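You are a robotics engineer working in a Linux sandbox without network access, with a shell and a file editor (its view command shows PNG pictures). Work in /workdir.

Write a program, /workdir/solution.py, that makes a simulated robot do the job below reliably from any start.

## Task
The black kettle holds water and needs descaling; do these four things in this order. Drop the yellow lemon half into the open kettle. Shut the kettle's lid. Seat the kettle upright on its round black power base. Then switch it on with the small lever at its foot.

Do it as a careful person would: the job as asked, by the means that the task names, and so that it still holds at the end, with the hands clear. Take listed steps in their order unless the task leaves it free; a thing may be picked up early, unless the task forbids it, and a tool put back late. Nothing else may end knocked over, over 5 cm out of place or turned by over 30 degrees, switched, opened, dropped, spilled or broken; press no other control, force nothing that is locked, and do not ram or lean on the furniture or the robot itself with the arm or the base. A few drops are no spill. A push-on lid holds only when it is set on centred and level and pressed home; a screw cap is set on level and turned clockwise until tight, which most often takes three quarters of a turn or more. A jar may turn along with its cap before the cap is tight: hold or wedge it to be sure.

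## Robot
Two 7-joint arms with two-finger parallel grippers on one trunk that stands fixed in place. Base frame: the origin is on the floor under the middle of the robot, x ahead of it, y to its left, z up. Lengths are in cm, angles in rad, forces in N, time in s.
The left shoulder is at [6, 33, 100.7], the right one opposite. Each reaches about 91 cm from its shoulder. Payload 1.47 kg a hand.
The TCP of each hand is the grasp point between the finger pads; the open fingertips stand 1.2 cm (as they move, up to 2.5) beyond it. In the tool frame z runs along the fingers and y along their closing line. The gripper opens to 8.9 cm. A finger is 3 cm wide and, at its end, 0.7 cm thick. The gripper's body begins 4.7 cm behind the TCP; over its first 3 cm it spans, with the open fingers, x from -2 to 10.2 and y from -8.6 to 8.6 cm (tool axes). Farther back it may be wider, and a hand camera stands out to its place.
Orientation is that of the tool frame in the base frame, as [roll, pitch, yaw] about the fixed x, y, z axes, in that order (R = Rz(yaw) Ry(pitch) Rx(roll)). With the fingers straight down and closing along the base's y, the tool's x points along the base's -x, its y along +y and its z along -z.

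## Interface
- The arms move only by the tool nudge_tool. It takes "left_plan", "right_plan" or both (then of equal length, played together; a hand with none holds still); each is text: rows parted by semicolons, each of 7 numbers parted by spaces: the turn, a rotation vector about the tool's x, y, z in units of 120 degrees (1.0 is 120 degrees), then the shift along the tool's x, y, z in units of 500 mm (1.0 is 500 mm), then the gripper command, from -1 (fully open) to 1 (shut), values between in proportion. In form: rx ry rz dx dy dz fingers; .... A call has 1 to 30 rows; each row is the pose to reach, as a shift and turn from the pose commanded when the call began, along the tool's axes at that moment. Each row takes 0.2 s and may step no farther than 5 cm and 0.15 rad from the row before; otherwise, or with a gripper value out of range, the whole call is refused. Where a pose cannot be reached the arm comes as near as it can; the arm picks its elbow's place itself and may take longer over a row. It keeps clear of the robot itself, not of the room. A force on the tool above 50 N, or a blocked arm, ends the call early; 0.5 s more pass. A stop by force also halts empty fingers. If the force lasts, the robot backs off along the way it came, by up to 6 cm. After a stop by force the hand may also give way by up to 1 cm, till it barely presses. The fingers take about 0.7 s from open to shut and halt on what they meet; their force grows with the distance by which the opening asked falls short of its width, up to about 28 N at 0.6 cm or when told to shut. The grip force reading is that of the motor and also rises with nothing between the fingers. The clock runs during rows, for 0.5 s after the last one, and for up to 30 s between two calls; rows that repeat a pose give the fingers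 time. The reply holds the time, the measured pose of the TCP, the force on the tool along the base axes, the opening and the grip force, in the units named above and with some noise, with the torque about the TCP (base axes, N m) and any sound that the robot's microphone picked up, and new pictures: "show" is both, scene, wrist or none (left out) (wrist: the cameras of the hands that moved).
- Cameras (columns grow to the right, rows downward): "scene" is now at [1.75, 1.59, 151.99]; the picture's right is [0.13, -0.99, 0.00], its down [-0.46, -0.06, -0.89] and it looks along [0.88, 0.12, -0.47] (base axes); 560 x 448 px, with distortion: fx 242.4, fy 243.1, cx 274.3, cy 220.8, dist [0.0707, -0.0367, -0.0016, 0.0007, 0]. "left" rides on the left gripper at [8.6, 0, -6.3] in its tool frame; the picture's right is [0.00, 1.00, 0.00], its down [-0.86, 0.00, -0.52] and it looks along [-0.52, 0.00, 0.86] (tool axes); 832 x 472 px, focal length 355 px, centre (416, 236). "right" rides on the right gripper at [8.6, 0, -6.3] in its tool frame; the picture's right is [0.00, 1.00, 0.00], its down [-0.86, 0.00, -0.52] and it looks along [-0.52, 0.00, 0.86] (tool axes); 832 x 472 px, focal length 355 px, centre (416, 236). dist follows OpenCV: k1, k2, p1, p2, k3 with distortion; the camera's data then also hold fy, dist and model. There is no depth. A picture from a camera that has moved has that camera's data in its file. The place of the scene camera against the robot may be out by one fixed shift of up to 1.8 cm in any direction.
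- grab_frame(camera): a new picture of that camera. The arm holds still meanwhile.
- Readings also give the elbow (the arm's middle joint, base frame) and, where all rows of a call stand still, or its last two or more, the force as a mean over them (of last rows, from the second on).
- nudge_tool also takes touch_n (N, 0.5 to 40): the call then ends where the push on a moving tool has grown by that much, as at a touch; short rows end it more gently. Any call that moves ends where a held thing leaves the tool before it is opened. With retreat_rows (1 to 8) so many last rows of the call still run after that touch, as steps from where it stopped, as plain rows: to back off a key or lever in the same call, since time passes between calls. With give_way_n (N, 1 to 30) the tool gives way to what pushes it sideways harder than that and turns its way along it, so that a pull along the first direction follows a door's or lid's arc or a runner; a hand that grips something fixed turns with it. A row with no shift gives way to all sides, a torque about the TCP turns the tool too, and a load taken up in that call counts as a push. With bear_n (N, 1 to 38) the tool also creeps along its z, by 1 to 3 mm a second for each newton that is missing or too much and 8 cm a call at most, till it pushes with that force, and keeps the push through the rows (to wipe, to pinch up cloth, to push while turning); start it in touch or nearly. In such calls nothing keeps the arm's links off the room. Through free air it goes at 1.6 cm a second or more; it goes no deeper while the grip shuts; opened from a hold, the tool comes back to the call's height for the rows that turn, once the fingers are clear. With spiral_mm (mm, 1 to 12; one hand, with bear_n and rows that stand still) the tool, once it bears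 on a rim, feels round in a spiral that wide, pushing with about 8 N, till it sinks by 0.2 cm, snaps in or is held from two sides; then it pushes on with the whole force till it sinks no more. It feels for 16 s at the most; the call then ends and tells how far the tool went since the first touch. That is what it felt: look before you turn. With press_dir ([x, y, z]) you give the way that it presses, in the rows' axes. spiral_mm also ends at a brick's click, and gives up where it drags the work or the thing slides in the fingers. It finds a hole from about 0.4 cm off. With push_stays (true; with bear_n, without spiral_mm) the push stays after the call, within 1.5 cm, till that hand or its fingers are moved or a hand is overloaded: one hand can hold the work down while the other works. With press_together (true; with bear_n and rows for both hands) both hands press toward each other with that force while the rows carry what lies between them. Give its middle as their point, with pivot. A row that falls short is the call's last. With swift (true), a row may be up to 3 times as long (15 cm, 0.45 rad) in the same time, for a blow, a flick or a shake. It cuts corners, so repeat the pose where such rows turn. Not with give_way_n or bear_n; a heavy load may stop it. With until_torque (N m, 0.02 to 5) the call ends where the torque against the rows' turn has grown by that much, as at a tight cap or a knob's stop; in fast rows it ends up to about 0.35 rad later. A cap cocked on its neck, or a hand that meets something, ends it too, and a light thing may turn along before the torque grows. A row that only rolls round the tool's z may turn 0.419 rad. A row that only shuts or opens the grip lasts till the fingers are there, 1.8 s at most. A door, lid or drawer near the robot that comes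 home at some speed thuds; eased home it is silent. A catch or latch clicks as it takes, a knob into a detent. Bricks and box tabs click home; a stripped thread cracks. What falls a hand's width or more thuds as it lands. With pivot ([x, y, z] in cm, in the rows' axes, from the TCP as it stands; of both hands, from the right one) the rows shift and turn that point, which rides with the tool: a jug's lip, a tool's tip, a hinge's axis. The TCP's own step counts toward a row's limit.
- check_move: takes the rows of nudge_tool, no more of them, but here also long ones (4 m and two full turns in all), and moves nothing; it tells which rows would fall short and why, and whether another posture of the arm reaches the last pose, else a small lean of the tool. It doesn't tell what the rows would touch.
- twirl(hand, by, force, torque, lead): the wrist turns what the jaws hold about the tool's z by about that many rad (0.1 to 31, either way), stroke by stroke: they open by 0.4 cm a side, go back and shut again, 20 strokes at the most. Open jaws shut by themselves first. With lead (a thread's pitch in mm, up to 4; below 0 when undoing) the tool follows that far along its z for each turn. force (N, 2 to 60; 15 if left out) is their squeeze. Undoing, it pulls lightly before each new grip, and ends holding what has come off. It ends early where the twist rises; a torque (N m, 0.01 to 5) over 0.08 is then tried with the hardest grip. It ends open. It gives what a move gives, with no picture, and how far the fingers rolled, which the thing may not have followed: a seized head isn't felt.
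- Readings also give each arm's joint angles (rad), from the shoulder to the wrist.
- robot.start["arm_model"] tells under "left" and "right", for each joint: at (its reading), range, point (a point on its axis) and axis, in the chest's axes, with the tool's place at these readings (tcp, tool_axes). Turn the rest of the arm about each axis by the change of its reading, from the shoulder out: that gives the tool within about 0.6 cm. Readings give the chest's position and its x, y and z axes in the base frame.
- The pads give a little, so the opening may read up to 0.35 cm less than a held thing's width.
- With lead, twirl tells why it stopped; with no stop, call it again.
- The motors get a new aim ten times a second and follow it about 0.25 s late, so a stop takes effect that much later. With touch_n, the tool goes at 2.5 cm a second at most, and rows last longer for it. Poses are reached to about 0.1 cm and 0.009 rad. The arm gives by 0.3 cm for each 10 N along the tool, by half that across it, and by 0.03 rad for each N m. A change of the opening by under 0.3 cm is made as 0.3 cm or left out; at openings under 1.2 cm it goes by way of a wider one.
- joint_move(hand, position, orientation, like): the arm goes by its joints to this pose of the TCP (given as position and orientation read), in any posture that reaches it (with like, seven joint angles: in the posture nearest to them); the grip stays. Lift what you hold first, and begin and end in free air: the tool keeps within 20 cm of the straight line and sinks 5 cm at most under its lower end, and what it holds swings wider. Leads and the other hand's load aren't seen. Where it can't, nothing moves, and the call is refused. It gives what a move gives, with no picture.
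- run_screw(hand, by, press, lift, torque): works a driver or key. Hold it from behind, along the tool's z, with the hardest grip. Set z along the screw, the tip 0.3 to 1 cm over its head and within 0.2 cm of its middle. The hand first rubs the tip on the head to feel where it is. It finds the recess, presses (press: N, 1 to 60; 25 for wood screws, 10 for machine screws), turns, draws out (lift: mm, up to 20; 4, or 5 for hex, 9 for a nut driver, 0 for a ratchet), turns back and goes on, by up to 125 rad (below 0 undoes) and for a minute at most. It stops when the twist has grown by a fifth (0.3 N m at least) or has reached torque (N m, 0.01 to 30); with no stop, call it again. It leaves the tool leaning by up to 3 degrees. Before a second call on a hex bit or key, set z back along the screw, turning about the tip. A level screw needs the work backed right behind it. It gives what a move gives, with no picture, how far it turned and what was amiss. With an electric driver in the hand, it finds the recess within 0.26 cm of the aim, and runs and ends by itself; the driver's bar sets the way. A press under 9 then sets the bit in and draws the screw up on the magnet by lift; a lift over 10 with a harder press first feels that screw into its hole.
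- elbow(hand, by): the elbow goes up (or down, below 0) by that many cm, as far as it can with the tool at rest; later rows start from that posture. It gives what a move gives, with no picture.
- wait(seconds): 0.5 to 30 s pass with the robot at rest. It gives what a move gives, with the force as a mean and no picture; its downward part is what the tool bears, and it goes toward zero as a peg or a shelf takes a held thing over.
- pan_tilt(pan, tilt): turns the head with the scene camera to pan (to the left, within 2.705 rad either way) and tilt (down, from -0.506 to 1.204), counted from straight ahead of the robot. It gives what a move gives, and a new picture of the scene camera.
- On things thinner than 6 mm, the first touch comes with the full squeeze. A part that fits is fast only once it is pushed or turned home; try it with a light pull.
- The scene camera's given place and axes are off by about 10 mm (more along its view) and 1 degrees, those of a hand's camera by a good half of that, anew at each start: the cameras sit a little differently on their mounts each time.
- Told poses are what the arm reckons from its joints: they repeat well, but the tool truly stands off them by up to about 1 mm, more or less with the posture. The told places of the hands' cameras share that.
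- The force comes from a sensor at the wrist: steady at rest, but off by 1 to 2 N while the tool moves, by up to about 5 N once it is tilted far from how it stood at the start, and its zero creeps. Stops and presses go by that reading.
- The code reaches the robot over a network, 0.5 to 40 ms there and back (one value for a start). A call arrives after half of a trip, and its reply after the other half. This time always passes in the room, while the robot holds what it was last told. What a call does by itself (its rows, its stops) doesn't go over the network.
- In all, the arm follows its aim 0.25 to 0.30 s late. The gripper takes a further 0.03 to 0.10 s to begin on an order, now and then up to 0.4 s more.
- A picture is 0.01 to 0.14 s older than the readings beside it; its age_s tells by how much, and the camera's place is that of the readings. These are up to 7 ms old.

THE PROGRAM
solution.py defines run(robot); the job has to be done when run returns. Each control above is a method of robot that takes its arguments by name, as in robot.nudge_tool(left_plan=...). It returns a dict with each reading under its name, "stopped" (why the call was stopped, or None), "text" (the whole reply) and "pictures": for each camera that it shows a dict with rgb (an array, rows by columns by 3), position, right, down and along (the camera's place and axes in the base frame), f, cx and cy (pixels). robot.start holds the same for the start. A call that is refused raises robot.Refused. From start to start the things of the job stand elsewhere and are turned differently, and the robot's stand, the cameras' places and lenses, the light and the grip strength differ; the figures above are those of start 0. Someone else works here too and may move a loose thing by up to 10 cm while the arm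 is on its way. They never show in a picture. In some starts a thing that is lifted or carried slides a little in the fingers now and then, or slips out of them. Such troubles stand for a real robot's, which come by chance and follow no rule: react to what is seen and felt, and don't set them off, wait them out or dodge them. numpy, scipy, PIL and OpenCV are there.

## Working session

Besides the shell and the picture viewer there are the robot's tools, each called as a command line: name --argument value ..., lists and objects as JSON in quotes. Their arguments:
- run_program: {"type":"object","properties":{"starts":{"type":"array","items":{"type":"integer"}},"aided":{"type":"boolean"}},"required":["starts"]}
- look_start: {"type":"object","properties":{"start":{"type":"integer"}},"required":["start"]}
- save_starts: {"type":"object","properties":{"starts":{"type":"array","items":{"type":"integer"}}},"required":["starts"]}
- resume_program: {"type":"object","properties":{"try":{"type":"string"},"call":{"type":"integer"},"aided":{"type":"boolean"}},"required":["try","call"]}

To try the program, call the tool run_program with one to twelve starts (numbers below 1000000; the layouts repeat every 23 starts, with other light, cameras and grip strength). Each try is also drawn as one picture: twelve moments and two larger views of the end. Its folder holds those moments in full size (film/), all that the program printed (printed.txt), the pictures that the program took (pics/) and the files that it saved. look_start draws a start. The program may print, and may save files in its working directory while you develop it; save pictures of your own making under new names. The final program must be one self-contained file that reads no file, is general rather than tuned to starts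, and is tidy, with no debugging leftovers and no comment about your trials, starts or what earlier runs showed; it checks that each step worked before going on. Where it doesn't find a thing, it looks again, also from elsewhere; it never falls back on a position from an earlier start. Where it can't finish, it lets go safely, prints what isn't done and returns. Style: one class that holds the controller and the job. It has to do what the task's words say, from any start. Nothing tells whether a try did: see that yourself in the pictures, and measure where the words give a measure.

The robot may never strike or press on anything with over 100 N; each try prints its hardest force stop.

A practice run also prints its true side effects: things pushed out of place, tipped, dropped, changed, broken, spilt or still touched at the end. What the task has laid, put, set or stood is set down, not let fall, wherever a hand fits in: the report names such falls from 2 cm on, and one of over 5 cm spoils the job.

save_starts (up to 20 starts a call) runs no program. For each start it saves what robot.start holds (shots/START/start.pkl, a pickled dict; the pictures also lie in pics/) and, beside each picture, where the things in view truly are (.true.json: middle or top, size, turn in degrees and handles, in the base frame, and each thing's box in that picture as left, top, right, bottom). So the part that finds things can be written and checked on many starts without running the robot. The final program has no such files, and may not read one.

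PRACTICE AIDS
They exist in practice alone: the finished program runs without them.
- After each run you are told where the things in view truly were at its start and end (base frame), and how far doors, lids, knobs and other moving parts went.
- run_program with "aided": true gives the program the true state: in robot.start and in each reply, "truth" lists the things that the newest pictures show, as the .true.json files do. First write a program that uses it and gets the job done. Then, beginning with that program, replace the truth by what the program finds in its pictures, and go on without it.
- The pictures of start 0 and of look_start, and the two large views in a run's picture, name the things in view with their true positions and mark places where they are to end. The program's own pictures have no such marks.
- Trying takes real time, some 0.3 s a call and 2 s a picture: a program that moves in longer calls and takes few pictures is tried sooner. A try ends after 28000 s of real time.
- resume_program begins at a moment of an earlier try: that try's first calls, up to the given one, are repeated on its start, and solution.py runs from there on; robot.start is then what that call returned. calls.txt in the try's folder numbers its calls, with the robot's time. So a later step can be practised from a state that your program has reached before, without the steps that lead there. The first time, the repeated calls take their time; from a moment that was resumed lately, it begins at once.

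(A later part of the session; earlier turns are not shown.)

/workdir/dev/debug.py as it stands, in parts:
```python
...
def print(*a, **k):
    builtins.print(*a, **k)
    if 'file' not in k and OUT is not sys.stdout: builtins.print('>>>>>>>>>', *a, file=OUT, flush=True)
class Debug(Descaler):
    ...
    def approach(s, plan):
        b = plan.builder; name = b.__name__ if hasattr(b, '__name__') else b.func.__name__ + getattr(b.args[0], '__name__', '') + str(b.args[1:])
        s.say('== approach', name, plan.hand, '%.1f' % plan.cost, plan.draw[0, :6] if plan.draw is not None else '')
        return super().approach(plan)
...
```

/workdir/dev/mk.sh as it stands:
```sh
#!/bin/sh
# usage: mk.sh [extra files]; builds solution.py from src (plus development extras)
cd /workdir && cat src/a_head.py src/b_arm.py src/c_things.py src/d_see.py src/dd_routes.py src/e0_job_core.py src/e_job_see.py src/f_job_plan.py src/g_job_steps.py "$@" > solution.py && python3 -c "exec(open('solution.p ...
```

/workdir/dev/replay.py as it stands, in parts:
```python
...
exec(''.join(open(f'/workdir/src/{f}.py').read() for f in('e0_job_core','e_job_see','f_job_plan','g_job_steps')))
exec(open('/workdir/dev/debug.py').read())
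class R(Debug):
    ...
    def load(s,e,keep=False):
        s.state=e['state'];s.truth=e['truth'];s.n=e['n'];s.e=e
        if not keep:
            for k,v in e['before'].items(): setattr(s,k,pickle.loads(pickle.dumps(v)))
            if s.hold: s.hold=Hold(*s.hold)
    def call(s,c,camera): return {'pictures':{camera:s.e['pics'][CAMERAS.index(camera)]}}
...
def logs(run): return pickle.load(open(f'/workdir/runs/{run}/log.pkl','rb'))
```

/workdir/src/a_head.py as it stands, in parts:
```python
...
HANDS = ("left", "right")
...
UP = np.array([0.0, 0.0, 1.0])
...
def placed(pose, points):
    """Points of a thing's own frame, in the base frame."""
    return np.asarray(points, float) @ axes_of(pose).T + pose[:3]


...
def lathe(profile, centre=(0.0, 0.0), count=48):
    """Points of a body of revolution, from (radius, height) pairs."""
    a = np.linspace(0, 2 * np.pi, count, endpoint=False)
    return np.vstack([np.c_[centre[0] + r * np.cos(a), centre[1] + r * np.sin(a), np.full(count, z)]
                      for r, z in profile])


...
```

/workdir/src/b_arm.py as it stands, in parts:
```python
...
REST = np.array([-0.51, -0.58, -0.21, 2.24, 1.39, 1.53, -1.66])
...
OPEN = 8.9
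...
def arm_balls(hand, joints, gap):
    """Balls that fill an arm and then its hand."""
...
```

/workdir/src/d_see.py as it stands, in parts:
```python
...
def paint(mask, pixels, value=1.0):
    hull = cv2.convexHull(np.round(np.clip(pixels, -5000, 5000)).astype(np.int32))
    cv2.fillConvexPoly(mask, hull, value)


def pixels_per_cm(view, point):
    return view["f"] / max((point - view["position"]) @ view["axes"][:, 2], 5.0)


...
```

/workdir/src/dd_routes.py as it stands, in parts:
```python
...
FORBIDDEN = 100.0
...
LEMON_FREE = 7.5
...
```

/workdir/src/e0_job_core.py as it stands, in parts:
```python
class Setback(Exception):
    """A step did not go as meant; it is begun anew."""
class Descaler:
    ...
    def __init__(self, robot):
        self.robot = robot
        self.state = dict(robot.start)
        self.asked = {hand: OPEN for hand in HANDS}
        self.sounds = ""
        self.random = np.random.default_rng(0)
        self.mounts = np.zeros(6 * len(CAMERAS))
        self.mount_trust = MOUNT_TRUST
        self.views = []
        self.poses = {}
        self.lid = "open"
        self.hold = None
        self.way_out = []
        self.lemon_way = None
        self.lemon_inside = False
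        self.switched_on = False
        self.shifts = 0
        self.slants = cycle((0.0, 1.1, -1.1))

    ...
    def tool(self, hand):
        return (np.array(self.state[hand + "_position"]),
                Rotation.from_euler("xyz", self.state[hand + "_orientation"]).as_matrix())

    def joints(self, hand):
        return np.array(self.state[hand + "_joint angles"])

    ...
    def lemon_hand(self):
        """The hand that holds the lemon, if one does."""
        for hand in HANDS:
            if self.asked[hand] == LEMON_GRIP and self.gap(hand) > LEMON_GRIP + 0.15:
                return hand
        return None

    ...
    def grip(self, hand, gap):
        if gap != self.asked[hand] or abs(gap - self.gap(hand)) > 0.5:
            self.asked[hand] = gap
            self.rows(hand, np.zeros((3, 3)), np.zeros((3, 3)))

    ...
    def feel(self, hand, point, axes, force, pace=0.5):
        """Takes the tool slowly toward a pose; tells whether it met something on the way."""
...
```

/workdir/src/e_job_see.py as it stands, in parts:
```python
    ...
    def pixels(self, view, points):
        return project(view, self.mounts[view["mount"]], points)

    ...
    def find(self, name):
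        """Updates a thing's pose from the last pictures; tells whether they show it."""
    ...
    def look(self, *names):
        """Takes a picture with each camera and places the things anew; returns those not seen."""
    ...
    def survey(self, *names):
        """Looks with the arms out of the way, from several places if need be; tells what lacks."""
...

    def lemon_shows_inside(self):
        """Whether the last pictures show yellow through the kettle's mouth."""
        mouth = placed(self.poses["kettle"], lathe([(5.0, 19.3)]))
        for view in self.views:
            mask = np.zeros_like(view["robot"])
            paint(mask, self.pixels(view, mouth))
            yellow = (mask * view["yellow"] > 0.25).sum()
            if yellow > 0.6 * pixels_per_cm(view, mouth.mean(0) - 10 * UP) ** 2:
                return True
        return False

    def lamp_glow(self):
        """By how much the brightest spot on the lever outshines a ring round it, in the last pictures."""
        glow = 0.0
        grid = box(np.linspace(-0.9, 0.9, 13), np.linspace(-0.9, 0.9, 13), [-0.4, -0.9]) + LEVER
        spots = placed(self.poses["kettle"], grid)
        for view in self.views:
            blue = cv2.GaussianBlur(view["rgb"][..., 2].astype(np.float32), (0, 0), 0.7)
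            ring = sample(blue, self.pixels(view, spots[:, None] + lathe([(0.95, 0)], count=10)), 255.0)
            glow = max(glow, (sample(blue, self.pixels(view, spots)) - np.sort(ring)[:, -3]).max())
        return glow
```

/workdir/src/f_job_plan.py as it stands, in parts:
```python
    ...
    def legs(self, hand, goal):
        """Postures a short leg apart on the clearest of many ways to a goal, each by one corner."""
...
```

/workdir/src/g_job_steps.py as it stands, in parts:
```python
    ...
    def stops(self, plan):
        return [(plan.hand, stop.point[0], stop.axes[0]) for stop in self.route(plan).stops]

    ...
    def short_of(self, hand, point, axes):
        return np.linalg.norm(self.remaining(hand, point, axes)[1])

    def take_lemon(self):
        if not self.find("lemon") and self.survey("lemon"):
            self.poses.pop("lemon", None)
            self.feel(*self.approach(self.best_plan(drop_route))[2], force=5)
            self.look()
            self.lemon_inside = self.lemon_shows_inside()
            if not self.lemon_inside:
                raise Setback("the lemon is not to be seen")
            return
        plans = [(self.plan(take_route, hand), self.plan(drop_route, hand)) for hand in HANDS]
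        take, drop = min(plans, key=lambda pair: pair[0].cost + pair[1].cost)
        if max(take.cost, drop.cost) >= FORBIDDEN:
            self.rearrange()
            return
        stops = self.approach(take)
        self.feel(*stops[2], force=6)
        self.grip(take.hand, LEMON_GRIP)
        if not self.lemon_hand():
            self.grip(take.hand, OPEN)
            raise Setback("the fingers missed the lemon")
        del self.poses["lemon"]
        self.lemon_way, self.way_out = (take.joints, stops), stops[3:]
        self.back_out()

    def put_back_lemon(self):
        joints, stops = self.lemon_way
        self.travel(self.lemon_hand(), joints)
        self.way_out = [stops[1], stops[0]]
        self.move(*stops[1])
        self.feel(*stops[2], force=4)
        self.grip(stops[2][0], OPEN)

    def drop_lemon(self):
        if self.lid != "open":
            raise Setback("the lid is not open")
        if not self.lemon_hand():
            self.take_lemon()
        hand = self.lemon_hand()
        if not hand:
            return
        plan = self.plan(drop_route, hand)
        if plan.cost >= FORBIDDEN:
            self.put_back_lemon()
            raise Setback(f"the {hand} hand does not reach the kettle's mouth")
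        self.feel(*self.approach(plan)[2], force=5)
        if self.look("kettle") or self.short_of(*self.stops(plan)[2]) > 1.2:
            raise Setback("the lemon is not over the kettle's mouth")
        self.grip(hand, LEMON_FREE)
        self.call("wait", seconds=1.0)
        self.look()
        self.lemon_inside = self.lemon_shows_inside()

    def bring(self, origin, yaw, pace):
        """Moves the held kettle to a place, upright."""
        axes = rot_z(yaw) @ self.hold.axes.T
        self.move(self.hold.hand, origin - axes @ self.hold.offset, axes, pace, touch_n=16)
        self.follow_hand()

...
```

View /tmp/o.png

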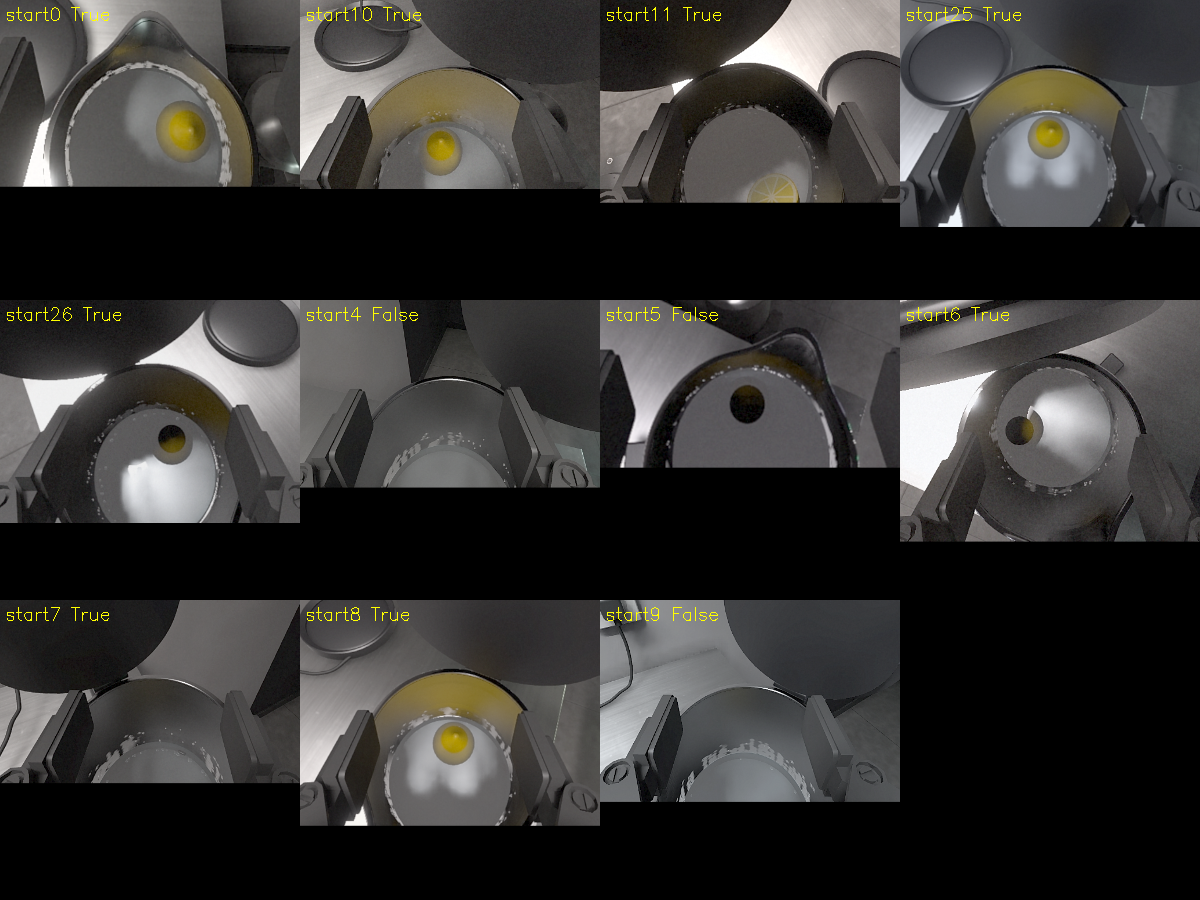

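```bash
cd /workdir && cat > dev/q7.py <<'E'
exec(open('/workdir/dev/replay.py').read())
import re,os
def meas(r,v):
    K=r.poses['kettle']
    mouth=placed(K,lathe([(5.0,19.3)])); mask=np.zeros(v['rgb'].shape[:2],np.float32); paint(mask,r.pixels(v,mouth))
    s=pixels_per_cm(v,mouth.mean(0)-14*UP)
    R_,G,B=cv2.split(cv2.GaussianBlur(v['rgb'].astype(np.float32),(0,0),0.4*s))
    y=(np.minimum(R_,G)-B)/(R_+G+B+8)
    if mask.sum()<50: return -1,0
    return y[mask>0].max(), np.median(y[mask>0])
for f in sorted(glob.glob('/workdir/runs/015_*/trace.txt')):
    run=f.split('/')[-2]
    m=re.search(r'(\d+) +\d+ inside (\w+)',open(f).read())
    if not m: continue
    L=logs(run); i=[k for k,x in enumerate(L) if x['n']==int(m[1])][0]
    o=''
    for e in (L[i],L[i+1],L[0+1]):
        r=R(); r.load(e)
        if 'kettle' not in r.poses: continue
        o+=' | '+' '.join('%.2f/%.2f'%meas(r,v) for v in e['pics'])
    print(run,m[2],o)
E
python3 dev/q7.py
```

```text
015_start0 True  | -0.01/-0.05 0.01/0.00 0.41/0.01 | -0.01/-0.05 0.02/0.01 0.03/0.01 | -0.01/-0.05 0.01/0.00 -1.00/0.00
015_start10 True  | 0.05/0.01 0.41/0.05 0.07/0.02 | 0.09/0.01 0.03/0.01 0.06/0.03 | 0.02/0.00 0.03/0.00 0.05/0.02
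015_start11 True  | 0.12/0.01 0.03/0.02 0.21/0.02 | 0.13/0.03 0.03/0.02 0.10/0.03 | 0.05/0.01 0.03/0.02 -1.00/0.00
015_start25 True  | 0.22/-0.01 0.42/-0.03 0.01/-0.03 | 0.24/0.06 0.21/0.05 0.03/-0.03 | -0.01/-0.03 -1.00/0.00 0.00/-0.03
015_start26 True  | 0.13/-0.01 0.01/-0.01 0.33/-0.00 | 0.11/-0.01 0.01/-0.01 0.05/-0.00 | -0.01/-0.01 -0.00/-0.01 -1.00/0.00
015_start4 False  | 0.07/0.01 0.02/0.00 0.03/0.00 | 0.06/0.02 0.05/0.01 0.03/0.00 | 0.06/0.02 -1.00/0.00 0.03/0.00
015_start5 False  | 0.07/-0.05 0.19/-0.02 0.18/0.02 | 0.14/-0.02 -0.01/-0.03 0.19/0.03 | -0.03/-0.08 -1.00/0.00 -0.01/-0.05
015_start6 True  | 0.08/0.01 0.25/-0.00 0.03/0.01 | 0.10/0.01 0.02/-0.00 0.03/0.01 | 0.04/0.01 -1.00/0.00 0.03/0.01
015_start7 True  | 0.02/0.00 0.07/0.00 0.20/0.01 | 0.07/0.02 0.02/0.00 0.19/0.03 | 0.03/0.00 -1.00/0.00 0.01/0.00
015_start8 True  | 0.05/-0.02 0.41/0.00 0.05/-0.01 | 0.09/-0.00 0.07/0.01 0.06/-0.01 | -0.01/-0.02 -1.00/0.00 0.00/-0.01
015_start9 False  | 0.00/0.00 0.01/-0.01 0.02/-0.03 | 0.10/0.02 0.02/-0.01 0.14/0.02 | 0.00/0.00 0.00/-0.01 -1.00/0.00
```

```bash
cd /workdir && cat > dev/ed.py <<'E'
def sub(f,a,b):
    f='/workdir/'+f; s=open(f).read(); assert s.count(a)==1,(f,a,s.count(a)); open(f,'w').write(s.replace(a,b))
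def cut(f,a,b,new):
    f='/workdir/'+f; s=open(f).read(); i=s.index(a); j=s.index(b,i) if b else len(s); open(f,'w').write(s[:i]+new+s[j:])
A,B,C,D,R,K,S,P,G=('src/'+f+'.py' for f in 'a_head b_arm c_things d_see dd_routes e0_job_core e_job_see f_job_plan g_job_steps'.split())
E
python3 - <<'E'
exec(open('/workdir/dev/ed.py').read())
cut(S,'    def lemon_shows_inside','    def lamp_glow','''    def lemon_shows_inside(self):
        """Whether the last pictures show a yellow spot through the kettle's mouth."""
        mouth = placed(self.poses["kettle"], lathe([(5.0, 19.3)]))
        for view in self.views:
            mask = np.zeros_like(view["robot"])
            paint(mask, self.pixels(view, mouth))
            blur = 0.4 * pixels_per_cm(view, self.poses["kettle"][:3])
            red, green, blue = cv2.GaussianBlur(np.float32(view["rgb"]), (0, 0), blur)[mask > 0].T
            yellow = (np.minimum(red, green) - blue) / (red + green + blue + 8)
            if len(yellow) > 50 and yellow.max() - np.median(yellow) > 0.12:
                return True
        return False

''')
cut(G,'    def take_lemon','        plans = [(self.plan(take_route','''    def take_lemon(self):
''')
cut(G,'    def drop_lemon','    def bring','''    def release_lemon(self, hand):
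        plan = self.plan(drop_route, hand)
        if plan.cost >= FORBIDDEN:
            self.put_back_lemon()
            raise Setback(f"the {hand} hand does not reach the kettle's mouth")
        try:
            self.feel(*self.approach(plan)[2], force=5)
            if self.look("kettle") or self.short_of(*self.stops(plan)[2]) > 1.2:
                raise Setback("the lemon is not over the kettle's mouth")
            self.grip(hand, LEMON_FREE)
        finally:
            off_middle = np.linalg.norm(self.tool(hand)[0][:2] - self.poses["kettle"][:2])
            self.fell_over_mouth = not self.lemon_hand() and off_middle < 8
        self.call("wait", seconds=1.0)
        self.look()
        self.lemon_inside = self.lemon_shows_inside()

    def drop_lemon(self):
        if self.lid != "open":
            raise Setback("the lid is not open")
        if not self.lemon_hand():
            if self.find("lemon") or not self.survey("lemon"):
                self.take_lemon()
            elif self.fell_over_mouth:
                self.lemon_inside = True
            else:
                raise Setback("the lemon is not to be seen")
        if self.lemon_hand():
            self.release_lemon(self.lemon_hand())

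''')
sub(K,'''        self.lemon_inside = False
''','''        self.fell_over_mouth = False
        self.lemon_inside = False
''')
E
sed -i 's/\.goal;o+=.side.*break$/.path[-1];o+="side %d yaw %.0f "%(p.draw[0,0]>.5,np.degrees(wrap(g[1][0])))/; s/\.goal/.path[-1]/' dev/t_plan.py
cat > dev/t_first.py <<'E'
exec(open('/workdir/dev/replay.py').read())
for k in range(12):
    st=pickle.load(open(f'/workdir/shots/{k}/start.pkl','rb')); o=''
    for h in HANDS:
        lows=[]
        for seed in range(6):
            r=R(); r.state=dict(st); r.random=np.random.default_rng(seed)
            if h=='right': r.state['left_joint angles']=REST
            L=r.legs(h,REST)
            if not L: lows.append(-1); continue
            js=[r.joints(h)]+L; w=np.vstack([a+np.linspace(0,1,8)[:,None]*(b-a) for a,b in zip(js,js[1:])]); Bl=arm_balls(h,w,OPEN)
            lows.append(np.where(Bl[...,0]+Bl[...,3]>35,Bl[...,2]-Bl[...,3],200).min())
        o+=f' {h} {np.array(lows).round(0)} n{len(L)}'
    print(k,o)
E
python3 dev/t_first.py; OMP_NUM_THREADS=1 python3 dev/t_plan.py 0 1 2 3 4 5 > /tmp/a.txt & OMP_NUM_THREADS=1 python3 dev/t_plan.py 6 7 8 9 10 11; wait; cat /tmp/a.txt
```

```text
0  left [126. 126. 126. 126. 126. 126.] n4 right [126. 126. 126. 126. 126. 126.] n3
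1  left [126. 126. 126. 125. 125. 126.] n3 right [126. 126. 126. 126. 126. 126.] n4
2  left [126. 126. 126. 126. 126. 126.] n3 right [126. 126. 126. 126. 126. 126.] n3
3  left [126. 126. 126. 126. 126. 126.] n3 right [126. 126. 126. 126. 126. 126.] n4
4  left [126. 126. 126. 126. 126. 126.] n4 right [126. 126. 126. 126. 126. 126.] n4
5  left [126. 126. 126. 126. 126. 126.] n7 right [126. 126. 126. 126. 126. 126.] n4
6  left [126. 126. 126. 126. 126. 126.] n3 right [126. 126. 126. 126. 126. 126.] n4
7  left [126. 126. 126. 126. 126. 126.] n7 right [126. 126. 126. 126. 126. 126.] n4
8  left [126. 126. 126. 126. 126. 126.] n3 right [126. 126. 126. 126. 126. 126.] n4
9  left [126. 126. 126. 126. 126. 126.] n4 right [126. 126. 126. 126. 126. 126.] n3
10  left [126. 126. 126. 126. 126. 126.] n3 right [126. 126. 126. 126. 126. 126.] n3
11  left [126. 126. 126. 126. 126. 126.] n4 right [126. 126. 126. 126. 126. 126.] n4
 6 take   0.4   5.8 | drop   0.5   0.8 | lid   0.9   0.6 | seat r 1.5 side 1 yaw -111 lever r 0.1 9s
 7 take   0.6   inf | drop   4.5   0.8 | lid   inf   inf | seat l inf 
      shift (inf 14.6) now 20.7 r -> [ 57.72 -12.64 101.71] seat l 0.9 side 0 yaw 120 lever l 0.4 14s
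 8 take   0.2   inf | drop   0.7   3.6 | lid   1.0   0.6 | seat r 1.1 side 1 yaw -118 lever r 0.4 8s
 9 take   0.3   0.7 | drop   3.6   2.2 | lid   inf   0.7 | seat r 2.0 side 1 yaw -105 lever l 0.4 7s
10 take   6.4   inf | drop   2.8   5.2 | lid   0.6   0.8 | seat r 2.1 side 1 yaw -147 lever r 0.5 7s
11 take   0.3   1.5 | drop   5.1   0.7 | lid   1.0   0.8 | seat r 1.5 side 0 yaw 148 lever l 0.7 8s
 0 take   0.1   1.5 | drop   7.4   5.1 | lid   1.5   0.8 | seat l 0.5 side 1 yaw -158 lever l 0.3 7s
 1 take   1.9   inf | drop   0.9   4.4 | lid   0.8   0.4 | seat r 1.7 side 1 yaw -134 lever r 0.2 9s
 2 take   0.1   2.5 | drop   0.7   4.9 | lid   0.8   0.8 | seat r 0.8 side 1 yaw -101 lever r 0.2 7s
 3 take   0.1   0.9 | drop   2.9   0.6 | lid   0.6   1.1 | seat r 218.9 
      shift (2.7 13.4) now 10.9 r -> [ 58.32  -4.49 189.82] seat l 0.7 side 1 yaw -150 lever l 0.3 17s
 4 take   0.4   1.4 | drop   2.6   4.4 | lid   1.0   0.3 | seat l 1.4 side 1 yaw -139 lever l 0.4 9s
 5 take   0.2   inf | drop   5.1   0.5 | lid   0.9   0.8 | seat r 1.7 side 0 yaw 161 lever l 0.5 6s
```

```bash
cd /workdir && python3 - <<'E'
exec(open('/workdir/dev/ed.py').read())
sub(G,'''        del self.poses["lemon"]
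''','''        del self.poses["lemon"]
        self.fell_over_mouth = False
''')
sub('dev/debug.py','''    builtins.print(*a, **k)
''','''    if not str(a[0]).startswith('Next'): builtins.print(*a, **k)
''')
E
dev/mk.sh dev/debug.py
```

```text
1436 solution.py
```

run_program --starts '[23,24,48,49,27,28,29,30,31,32,33,34]' --aided true

```text
start 23: the program ran to its end; ended at 178 s after 149 calls; force stops 0; side effects: none; picture: runs/019_start23/film.png
truly, at the start (base frame, cm): lemon half middle [60.2, 29.9, 93.0], turned -132.0 degrees; kettle middle [72.2, -10.4, 100.8], turned -179.0 degrees; kettle lid middle [70.0, -10.5, 116.6], turned to 81.8 degrees (shut 0.0, open 82.0); kettle base top [84.7, 5.9, 92.7], turned -82.0 degrees; kettle switch middle [69.5, -0.8, 93.2], turned to 0.0 degrees (shut 0.0, open 14.0)
truly, at the end (base frame, cm): kettle middle [82.0, 4.6, 102.4], turned -158.0 degrees; kettle lid middle [84.6, 5.6, 112.5], turned to -0.0 degrees (shut 0.0, open 82.0); kettle switch middle [76.2, 12.6, 93.9], turned to 14.0 degrees (shut 0.0, open 14.0); sponge middle [59.8, 43.0, 92.6]
truly, parts that move: kettle lid turns from 0 (shut) to 82 (open) degrees: 81.8 at the start, -0 to 81.8 on the way, -0 at the end; kettle switch turns from 0 (shut) to 14 (open) degrees: 0 at the start, 0 to 14 on the way, 14 at the end; top sink unit drawer slides from 0 (shut) to 475 (open) mm: 0 at the start, 0 to 0 on the way, 0 at the end; second sink unit drawer slides from 0 (shut) to 475 (open) mm: 0 at the start, 0 to 0 on the way, 0 at the end
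Done.

start 24: the program ran to its end; ended at 203 s after 161 calls; force stops 0; side effects: none; picture: runs/019_start24/film.png
truly, at the start (base frame, cm): lemon half middle [88.7, 30.8, 93.0], turned -8.0 degrees; kettle middle [49.2, 14.5, 100.8], turned -116.0 degrees; kettle lid middle [48.3, 12.5, 116.6], turned to 81.8 degrees (shut 0.0, open 82.0); kettle base top [79.3, -13.0, 92.7], turned -170.0 degrees; kettle switch middle [39.4, 16.6, 93.2], turned to 0.0 degrees (shut 0.0, open 14.0)
truly, at the end (base frame, cm): kettle middle [76.8, -15.5, 102.4], turned -138.0 degrees; kettle lid middle [78.9, -13.7, 112.5], turned to -0.0 degrees (shut 0.0, open 82.0); kettle switch middle [68.7, -10.0, 93.9], turned to 14.0 degrees (shut 0.0, open 14.0); kettle base plug middle [80.2, -24.0, 108.0], turned -135.0 degrees
truly, parts that move: kettle lid turns from 0 (shut) to 82 (open) degrees: 81.8 at the start, -0 to 81.9 on the way, -0 at the end; kettle switch turns from 0 (shut) to 14 (open) degrees: 0 at the start, 0 to 14 on the way, 14 at the end; top sink unit drawer slides from 0 (shut) to 475 (open) mm: 0 at the start, 0 to 0 on the way, 0 at the end; second sink unit drawer slides from 0 (shut) to 475 (open) mm: 0 at the start, 0 to 0 on the way, 0 at the end; tap lever turns from 0 (shut) to 40 (open) degrees: -0 at the start, -0 to -0 on the way, -0 at the end
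Done.

start 48: the program ran to its end; ended at 192 s after 161 calls; force stops 0; side effects: none; picture: runs/019_start48/film.png
truly, at the start (base frame, cm): lemon half middle [57.4, 25.4, 93.0], turned 171.0 degrees; kettle middle [58.5, 7.2, 100.8], turned -94.0 degrees; kettle lid middle [58.4, 5.1, 116.6], turned to 81.8 degrees (shut 0.0, open 82.0); kettle base top [79.2, -0.8, 92.7], turned 92.0 degrees; kettle switch middle [48.7, 5.6, 93.2], turned to 0.0 degrees (shut 0.0, open 14.0)
truly, at the end (base frame, cm): kettle middle [78.7, -4.1, 102.4], turned -101.0 degrees; kettle lid middle [79.3, -1.4, 112.5], turned to -0.0 degrees (shut 0.0, open 82.0); kettle switch middle [68.9, -4.7, 93.9], turned to 14.0 degrees (shut 0.0, open 14.0); sponge middle [59.8, 43.0, 92.6]
truly, parts that move: kettle lid turns from 0 (shut) to 82 (open) degrees: 81.8 at the start, -0 to 81.8 on the way, -0 at the end; kettle switch turns from 0 (shut) to 14 (open) degrees: 0 at the start, 0 to 14 on the way, 14 at the end; top sink unit drawer slides from 0 (shut) to 475 (open) mm: 0 at the start, 0 to 0 on the way, 0 at the end; second sink unit drawer slides from 0 (shut) to 475 (open) mm: 0 at the start, 0 to 0 on the way, 0 at the end
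Done.

start 49: the program ran to its end; ended at 270 s after 198 calls; force stops 0; side effects: none; picture: runs/019_start49/film.png
truly, at the start (base frame, cm): lemon half middle [57.0, 22.1, 93.0], turned 32.0 degrees; kettle middle [60.7, 3.6, 100.8], turned 82.0 degrees; kettle lid middle [60.9, 5.7, 116.6], turned to 81.8 degrees (shut 0.0, open 82.0); kettle base top [87.7, 13.5, 92.7], turned 173.0 degrees
truly, at the end (base frame, cm): kettle middle [85.4, 12.0, 102.4], turned -146.0 degrees; kettle lid middle [87.7, 13.5, 112.5], turned to -0.0 degrees (shut 0.0, open 82.0); kettle switch middle [78.1, 18.5, 93.9], turned to 14.0 degrees (shut 0.0, open 14.0); sponge middle [59.8, 38.0, 92.6]
truly, parts that move: kettle lid turns from 0 (shut) to 82 (open) degrees: 81.8 at the start, -0 to 81.9 on the way, -0 at the end; kettle switch turns from 0 (shut) to 14 (open) degrees: 0 at the start, 0 to 14 on the way, 14 at the end; top sink unit drawer slides from 0 (shut) to 475 (open) mm: 0 at the start, 0 to 0 on the way, 0 at the end; second sink unit drawer slides from 0 (shut) to 475 (open) mm: 0 at the start, 0 to 0 on the way, 0 at the end
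Done.

start 27: the program ran to its end; ended at 203 s after 150 calls; force stops 0; side effects: none; picture: runs/019_start27/film.png
truly, at the start (base frame, cm): lemon half middle [73.2, 9.8, 93.0], turned 54.0 degrees; kettle middle [64.0, -13.4, 100.8], turned -130.0 degrees; kettle lid middle [62.6, -15.1, 116.6], turned to 81.8 degrees (shut 0.0, open 82.0); kettle base top [94.5, 19.7, 92.7], turned -174.0 degrees; kettle switch middle [55.0, -9.1, 93.2], turned to 0.0 degrees (shut 0.0, open 14.0)
truly, at the end (base frame, cm): kettle middle [92.6, 17.6, 102.4], turned -135.0 degrees; kettle lid middle [94.7, 19.6, 112.5], turned to -0.0 degrees (shut 0.0, open 82.0); kettle switch middle [84.2, 22.8, 93.9], turned to 14.0 degrees (shut 0.0, open 14.0); sponge middle [59.8, 38.0, 92.6]
truly, parts that move: kettle lid turns from 0 (shut) to 82 (open) degrees: 81.8 at the start, -0 to 81.8 on the way, -0 at the end; kettle switch turns from 0 (shut) to 14 (open) degrees: 0 at the start, 0 to 14 on the way, 14 at the end; top sink unit drawer slides from 0 (shut) to 475 (open) mm: 0 at the start, 0 to 0 on the way, 0 at the end; second sink unit drawer slides from 0 (shut) to 475 (open) mm: 0 at the start, 0 to 0 on the way, 0 at the end; third sink unit drawer slides from 0 (shut) to 475 (open) mm: 0 at the start, 0 to 0 on the way, 0 at the end
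Done.

start 28: the program ran to its end; ended at 391 s after 304 calls; force stops 0; side effects: none; picture: runs/019_start28/film.png
truly, at the start (base frame, cm): lemon half middle [71.3, 42.4, 93.0], turned -127.0 degrees; kettle middle [57.7, -12.1, 100.8], turned 89.0 degrees; kettle lid middle [57.7, -9.9, 116.6], turned to 81.8 degrees (shut 0.0, open 82.0); kettle base top [84.7, 0.9, 92.7], turned -101.0 degrees; kettle switch middle [67.4, -9.9, 93.2], turned to 0.0 degrees (shut 0.0, open 14.0)
truly, at the end (base frame, cm): kettle middle [81.7, 1.8, 102.4], turned 166.0 degrees; kettle lid middle [84.4, 1.1, 112.5], turned to -0.0 degrees (shut 0.0, open 82.0); kettle switch middle [81.7, 11.7, 93.8], turned to 14.0 degrees (shut 0.0, open 14.0); sponge middle [59.8, 38.0, 92.6]
truly, parts that move: kettle lid turns from 0 (shut) to 82 (open) degrees: 81.8 at the start, -0 to 81.8 on the way, -0 at the end; kettle switch turns from 0 (shut) to 14 (open) degrees: 0 at the start, 0 to 14 on the way, 14 at the end; top sink unit drawer slides from 0 (shut) to 475 (open) mm: 0 at the start, 0 to 0 on the way, 0 at the end; tap lever turns from 0 (shut) to 40 (open) degrees: -0 at the start, -0 to -0 on the way, -0 at the end; second sink unit drawer slides from 0 (shut) to 475 (open) mm: 0 at the start, 0 to 0 on the way, 0 at the end
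Setback: stopped in row 3 (left hand): the held thing left the tool; the commanded pose is now the measured one.
Setback: stopped (left hand): the held thing left the tool; the commanded pose is now the measured one.
Setback: stopped in row 4 (right hand): the force on the tool changed by as much as was asked; the commanded pose now lies on the row's line, as far along as the tool got.
Done.

start 29: the program ran to its end; ended at 208 s after 161 calls; force stops 0; side effects: none; picture: runs/019_start29/film.png
truly, at the start (base frame, cm): lemon half middle [58.8, 35.2, 93.0], turned 110.0 degrees; kettle middle [52.8, 8.5, 100.8], turned -5.0 degrees; kettle lid middle [55.0, 8.4, 116.6], turned to 81.8 degrees (shut 0.0, open 82.0); kettle base top [73.3, -16.6, 92.7], turned 98.0 degrees; kettle switch middle [54.3, -1.3, 93.2], turned to 0.0 degrees (shut 0.0, open 14.0)
truly, at the end (base frame, cm): kettle middle [72.6, -19.8, 102.4], turned -114.0 degrees; kettle lid middle [73.7, -17.2, 112.5], turned to -0.0 degrees (shut 0.0, open 82.0); kettle switch middle [62.9, -18.0, 93.9], turned to 14.0 degrees (shut 0.0, open 14.0); kettle base plug middle [80.2, -24.0, 108.0], turned -135.0 degrees; kettle base cord middle [73.2, -29.4, 97.5]
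truly, parts that move: kettle lid turns from 0 (shut) to 82 (open) degrees: 81.8 at the start, -0 to 81.8 on the way, -0 at the end; kettle switch turns from 0 (shut) to 14 (open) degrees: 0 at the start, 0 to 14 on the way, 14 at the end; top sink unit drawer slides from 0 (shut) to 475 (open) mm: 0 at the start, 0 to 0 on the way, 0 at the end; second sink unit drawer slides from 0 (shut) to 475 (open) mm: 0 at the start, 0 to 0 on the way, 0 at the end
Done.

start 30: the program ran to its end; ended at 302 s after 233 calls; force stops 0; side effects: none; picture: runs/019_start30/film.png
truly, at the start (base frame, cm): lemon half middle [79.1, 23.7, 93.0], turned 87.0 degrees; kettle middle [80.9, -17.7, 100.8], turned 8.0 degrees; kettle lid middle [83.0, -17.3, 116.6], turned to 81.8 degrees (shut 0.0, open 82.0); kettle base top [70.1, 5.5, 92.7], turned 166.0 degrees; kettle switch middle [84.6, -26.9, 93.2], turned to 0.0 degrees (shut 0.0, open 14.0)
truly, at the end (base frame, cm): kettle middle [67.9, 8.1, 102.4], turned 134.0 degrees; kettle lid middle [69.8, 6.0, 112.5], turned to -0.0 degrees (shut 0.0, open 82.0); kettle switch middle [73.1, 16.4, 93.8], turned to 14.0 degrees (shut 0.0, open 14.0); sponge middle [59.8, 38.0, 92.6]
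truly, parts that move: kettle lid turns from 0 (shut) to 82 (open) degrees: 81.8 at the start, -0 to 81.9 on the way, -0 at the end; kettle switch turns from 0 (shut) to 14 (open) degrees: 0 at the start, 0 to 14 on the way, 14 at the end; top sink unit drawer slides from 0 (shut) to 475 (open) mm: 0 at the start, 0 to 0 on the way, 0 at the end; second sink unit drawer slides from 0 (shut) to 475 (open) mm: 0 at the start, 0 to 0 on the way, 0 at the end
Setback: stopped in row 8 (right hand): the force on the tool changed by as much as was asked; the commanded pose now lies on the row's line, as far along as the tool got.
Done.

start 31: the program ran to its end; ended at 268 s after 215 calls; force stops 0; side effects: none; picture: runs/019_start31/film.png
truly, at the start (base frame, cm): lemon half middle [69.3, 29.3, 93.0], turned -55.0 degrees; kettle middle [60.4, -1.5, 100.8], turned -90.0 degrees; kettle lid middle [60.4, -3.7, 116.6], turned to 81.8 degrees (shut 0.0, open 82.0); kettle base top [89.6, -16.5, 92.7], turned -53.0 degrees; kettle switch middle [50.7, -3.9, 93.2], turned to 0.0 degrees (shut 0.0, open 14.0)
truly, at the end (base frame, cm): kettle middle [87.2, -18.8, 102.4], turned -134.0 degrees; kettle lid middle [89.2, -16.8, 112.5], turned to -0.0 degrees (shut 0.0, open 82.0); kettle switch middle [78.7, -13.9, 93.8], turned to 14.0 degrees (shut 0.0, open 14.0); sponge middle [59.8, 33.0, 92.6]
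truly, parts that move: kettle lid turns from 0 (shut) to 82 (open) degrees: 81.8 at the start, -0 to 81.8 on the way, -0 at the end; kettle switch turns from 0 (shut) to 14 (open) degrees: 0 at the start, 0 to 14 on the way, 14 at the end; top sink unit drawer slides from 0 (shut) to 475 (open) mm: 0 at the start, 0 to 0 on the way, 0 at the end; second sink unit drawer slides from 0 (shut) to 475 (open) mm: 0 at the start, 0 to 0 on the way, 0 at the end
Done.

start 32: the program ran to its end; ended at 226 s after 193 calls; force stops 0; side effects: none; picture: runs/019_start32/film.png
truly, at the start (base frame, cm): lemon half middle [56.9, 17.2, 93.0], turned -55.0 degrees; kettle middle [78.9, -19.3, 100.8], turned -66.0 degrees; kettle lid middle [79.8, -21.3, 116.6], turned to 81.8 degrees (shut 0.0, open 82.0); kettle base top [86.2, 9.0, 92.7], turned 176.0 degrees; kettle switch middle [71.0, -25.4, 93.2], turned to 0.0 degrees (shut 0.0, open 14.0)
truly, at the end (base frame, cm): kettle middle [85.6, 6.0, 102.4], turned -101.0 degrees; kettle lid middle [86.2, 8.7, 112.5], turned to -0.0 degrees (shut 0.0, open 82.0); kettle switch middle [75.8, 5.6, 93.9], turned to 14.0 degrees (shut 0.0, open 14.0); sponge middle [64.8, 33.0, 92.6]
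truly, parts that move: kettle lid turns from 0 (shut) to 82 (open) degrees: 81.8 at the start, -0 to 81.8 on the way, -0 at the end; kettle switch turns from 0 (shut) to 14 (open) degrees: 0 at the start, 0 to 14 on the way, 14 at the end; top sink unit drawer slides from 0 (shut) to 475 (open) mm: 0 at the start, 0 to 0 on the way, 0 at the end; second sink unit drawer slides from 0 (shut) to 475 (open) mm: 0 at the start, 0 to 0 on the way, 0 at the end
Done.

start 33: the program ran to its end; ended at 347 s after 263 calls; force stops 0; side effects: none; picture: runs/019_start33/film.png
truly, at the start (base frame, cm): lemon half middle [93.7, 21.4, 93.0], turned -3.0 degrees; kettle middle [64.5, 8.5, 100.8], turned -137.0 degrees; kettle lid middle [63.0, 7.0, 116.6], turned to 81.8 degrees (shut 0.0, open 82.0); kettle base top [90.2, -20.8, 92.7], turned 60.0 degrees; kettle switch middle [56.2, 13.9, 93.2], turned to 0.0 degrees (shut 0.0, open 14.0)
truly, at the end (base frame, cm): kettle middle [88.0, -22.8, 102.4], turned -127.0 degrees; kettle lid middle [89.8, -20.6, 112.5], turned to -0.0 degrees (shut 0.0, open 82.0); kettle switch middle [79.0, -18.9, 93.9], turned to 14.0 degrees (shut 0.0, open 14.0)
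truly, parts that move: kettle lid turns from 0 (shut) to 82 (open) degrees: 81.8 at the start, -0 to 82 on the way, -0 at the end; kettle switch turns from 0 (shut) to 14 (open) degrees: 0 at the start, 0 to 14 on the way, 14 at the end; top sink unit drawer slides from 0 (shut) to 475 (open) mm: 0 at the start, 0 to 0 on the way, 0 at the end; second sink unit drawer slides from 0 (shut) to 475 (open) mm: 0 at the start, 0 to 0 on the way, 0 at the end
Done.

start 34: the program ran to its end; ended at 609 s after 488 calls; force stops 0; side effects: none; picture: runs/019_start34/film.png
truly, at the start (base frame, cm): lemon half middle [69.4, 8.3, 93.0], turned 90.0 degrees; kettle middle [59.3, -10.3, 100.8], turned 96.0 degrees; kettle lid middle [59.0, -8.1, 116.6], turned to 81.8 degrees (shut 0.0, open 82.0); kettle switch middle [68.6, -6.9, 93.2], turned to 0.0 degrees (shut 0.0, open 14.0)
truly, at the end (base frame, cm): kettle middle [78.1, -12.7, 102.4], turned 180.0 degrees; kettle lid middle [80.9, -12.8, 112.5], turned to -0.0 degrees (shut 0.0, open 82.0); kettle switch middle [75.8, -3.1, 93.9], turned to 14.0 degrees (shut 0.0, open 14.0); sponge middle [64.8, 38.0, 92.6]
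truly, parts that move: kettle lid turns from 0 (shut) to 82 (open) degrees: 81.8 at the start, -0 to 81.8 on the way, -0 at the end; kettle switch turns from 0 (shut) to 14 (open) degrees: 0 at the start, 0 to 14 on the way, 14 at the end; top sink unit drawer slides from 0 (shut) to 475 (open) mm: 0 at the start, 0 to 0 on the way, 0 at the end; second sink unit drawer slides from 0 (shut) to 475 (open) mm: 0 at the start, 0 to 0 on the way, 0 at the end; third sink unit drawer slides from 0 (shut) to 475 (open) mm: 0 at the start, 0 to 0 on the way, 0 at the end
Done.
```

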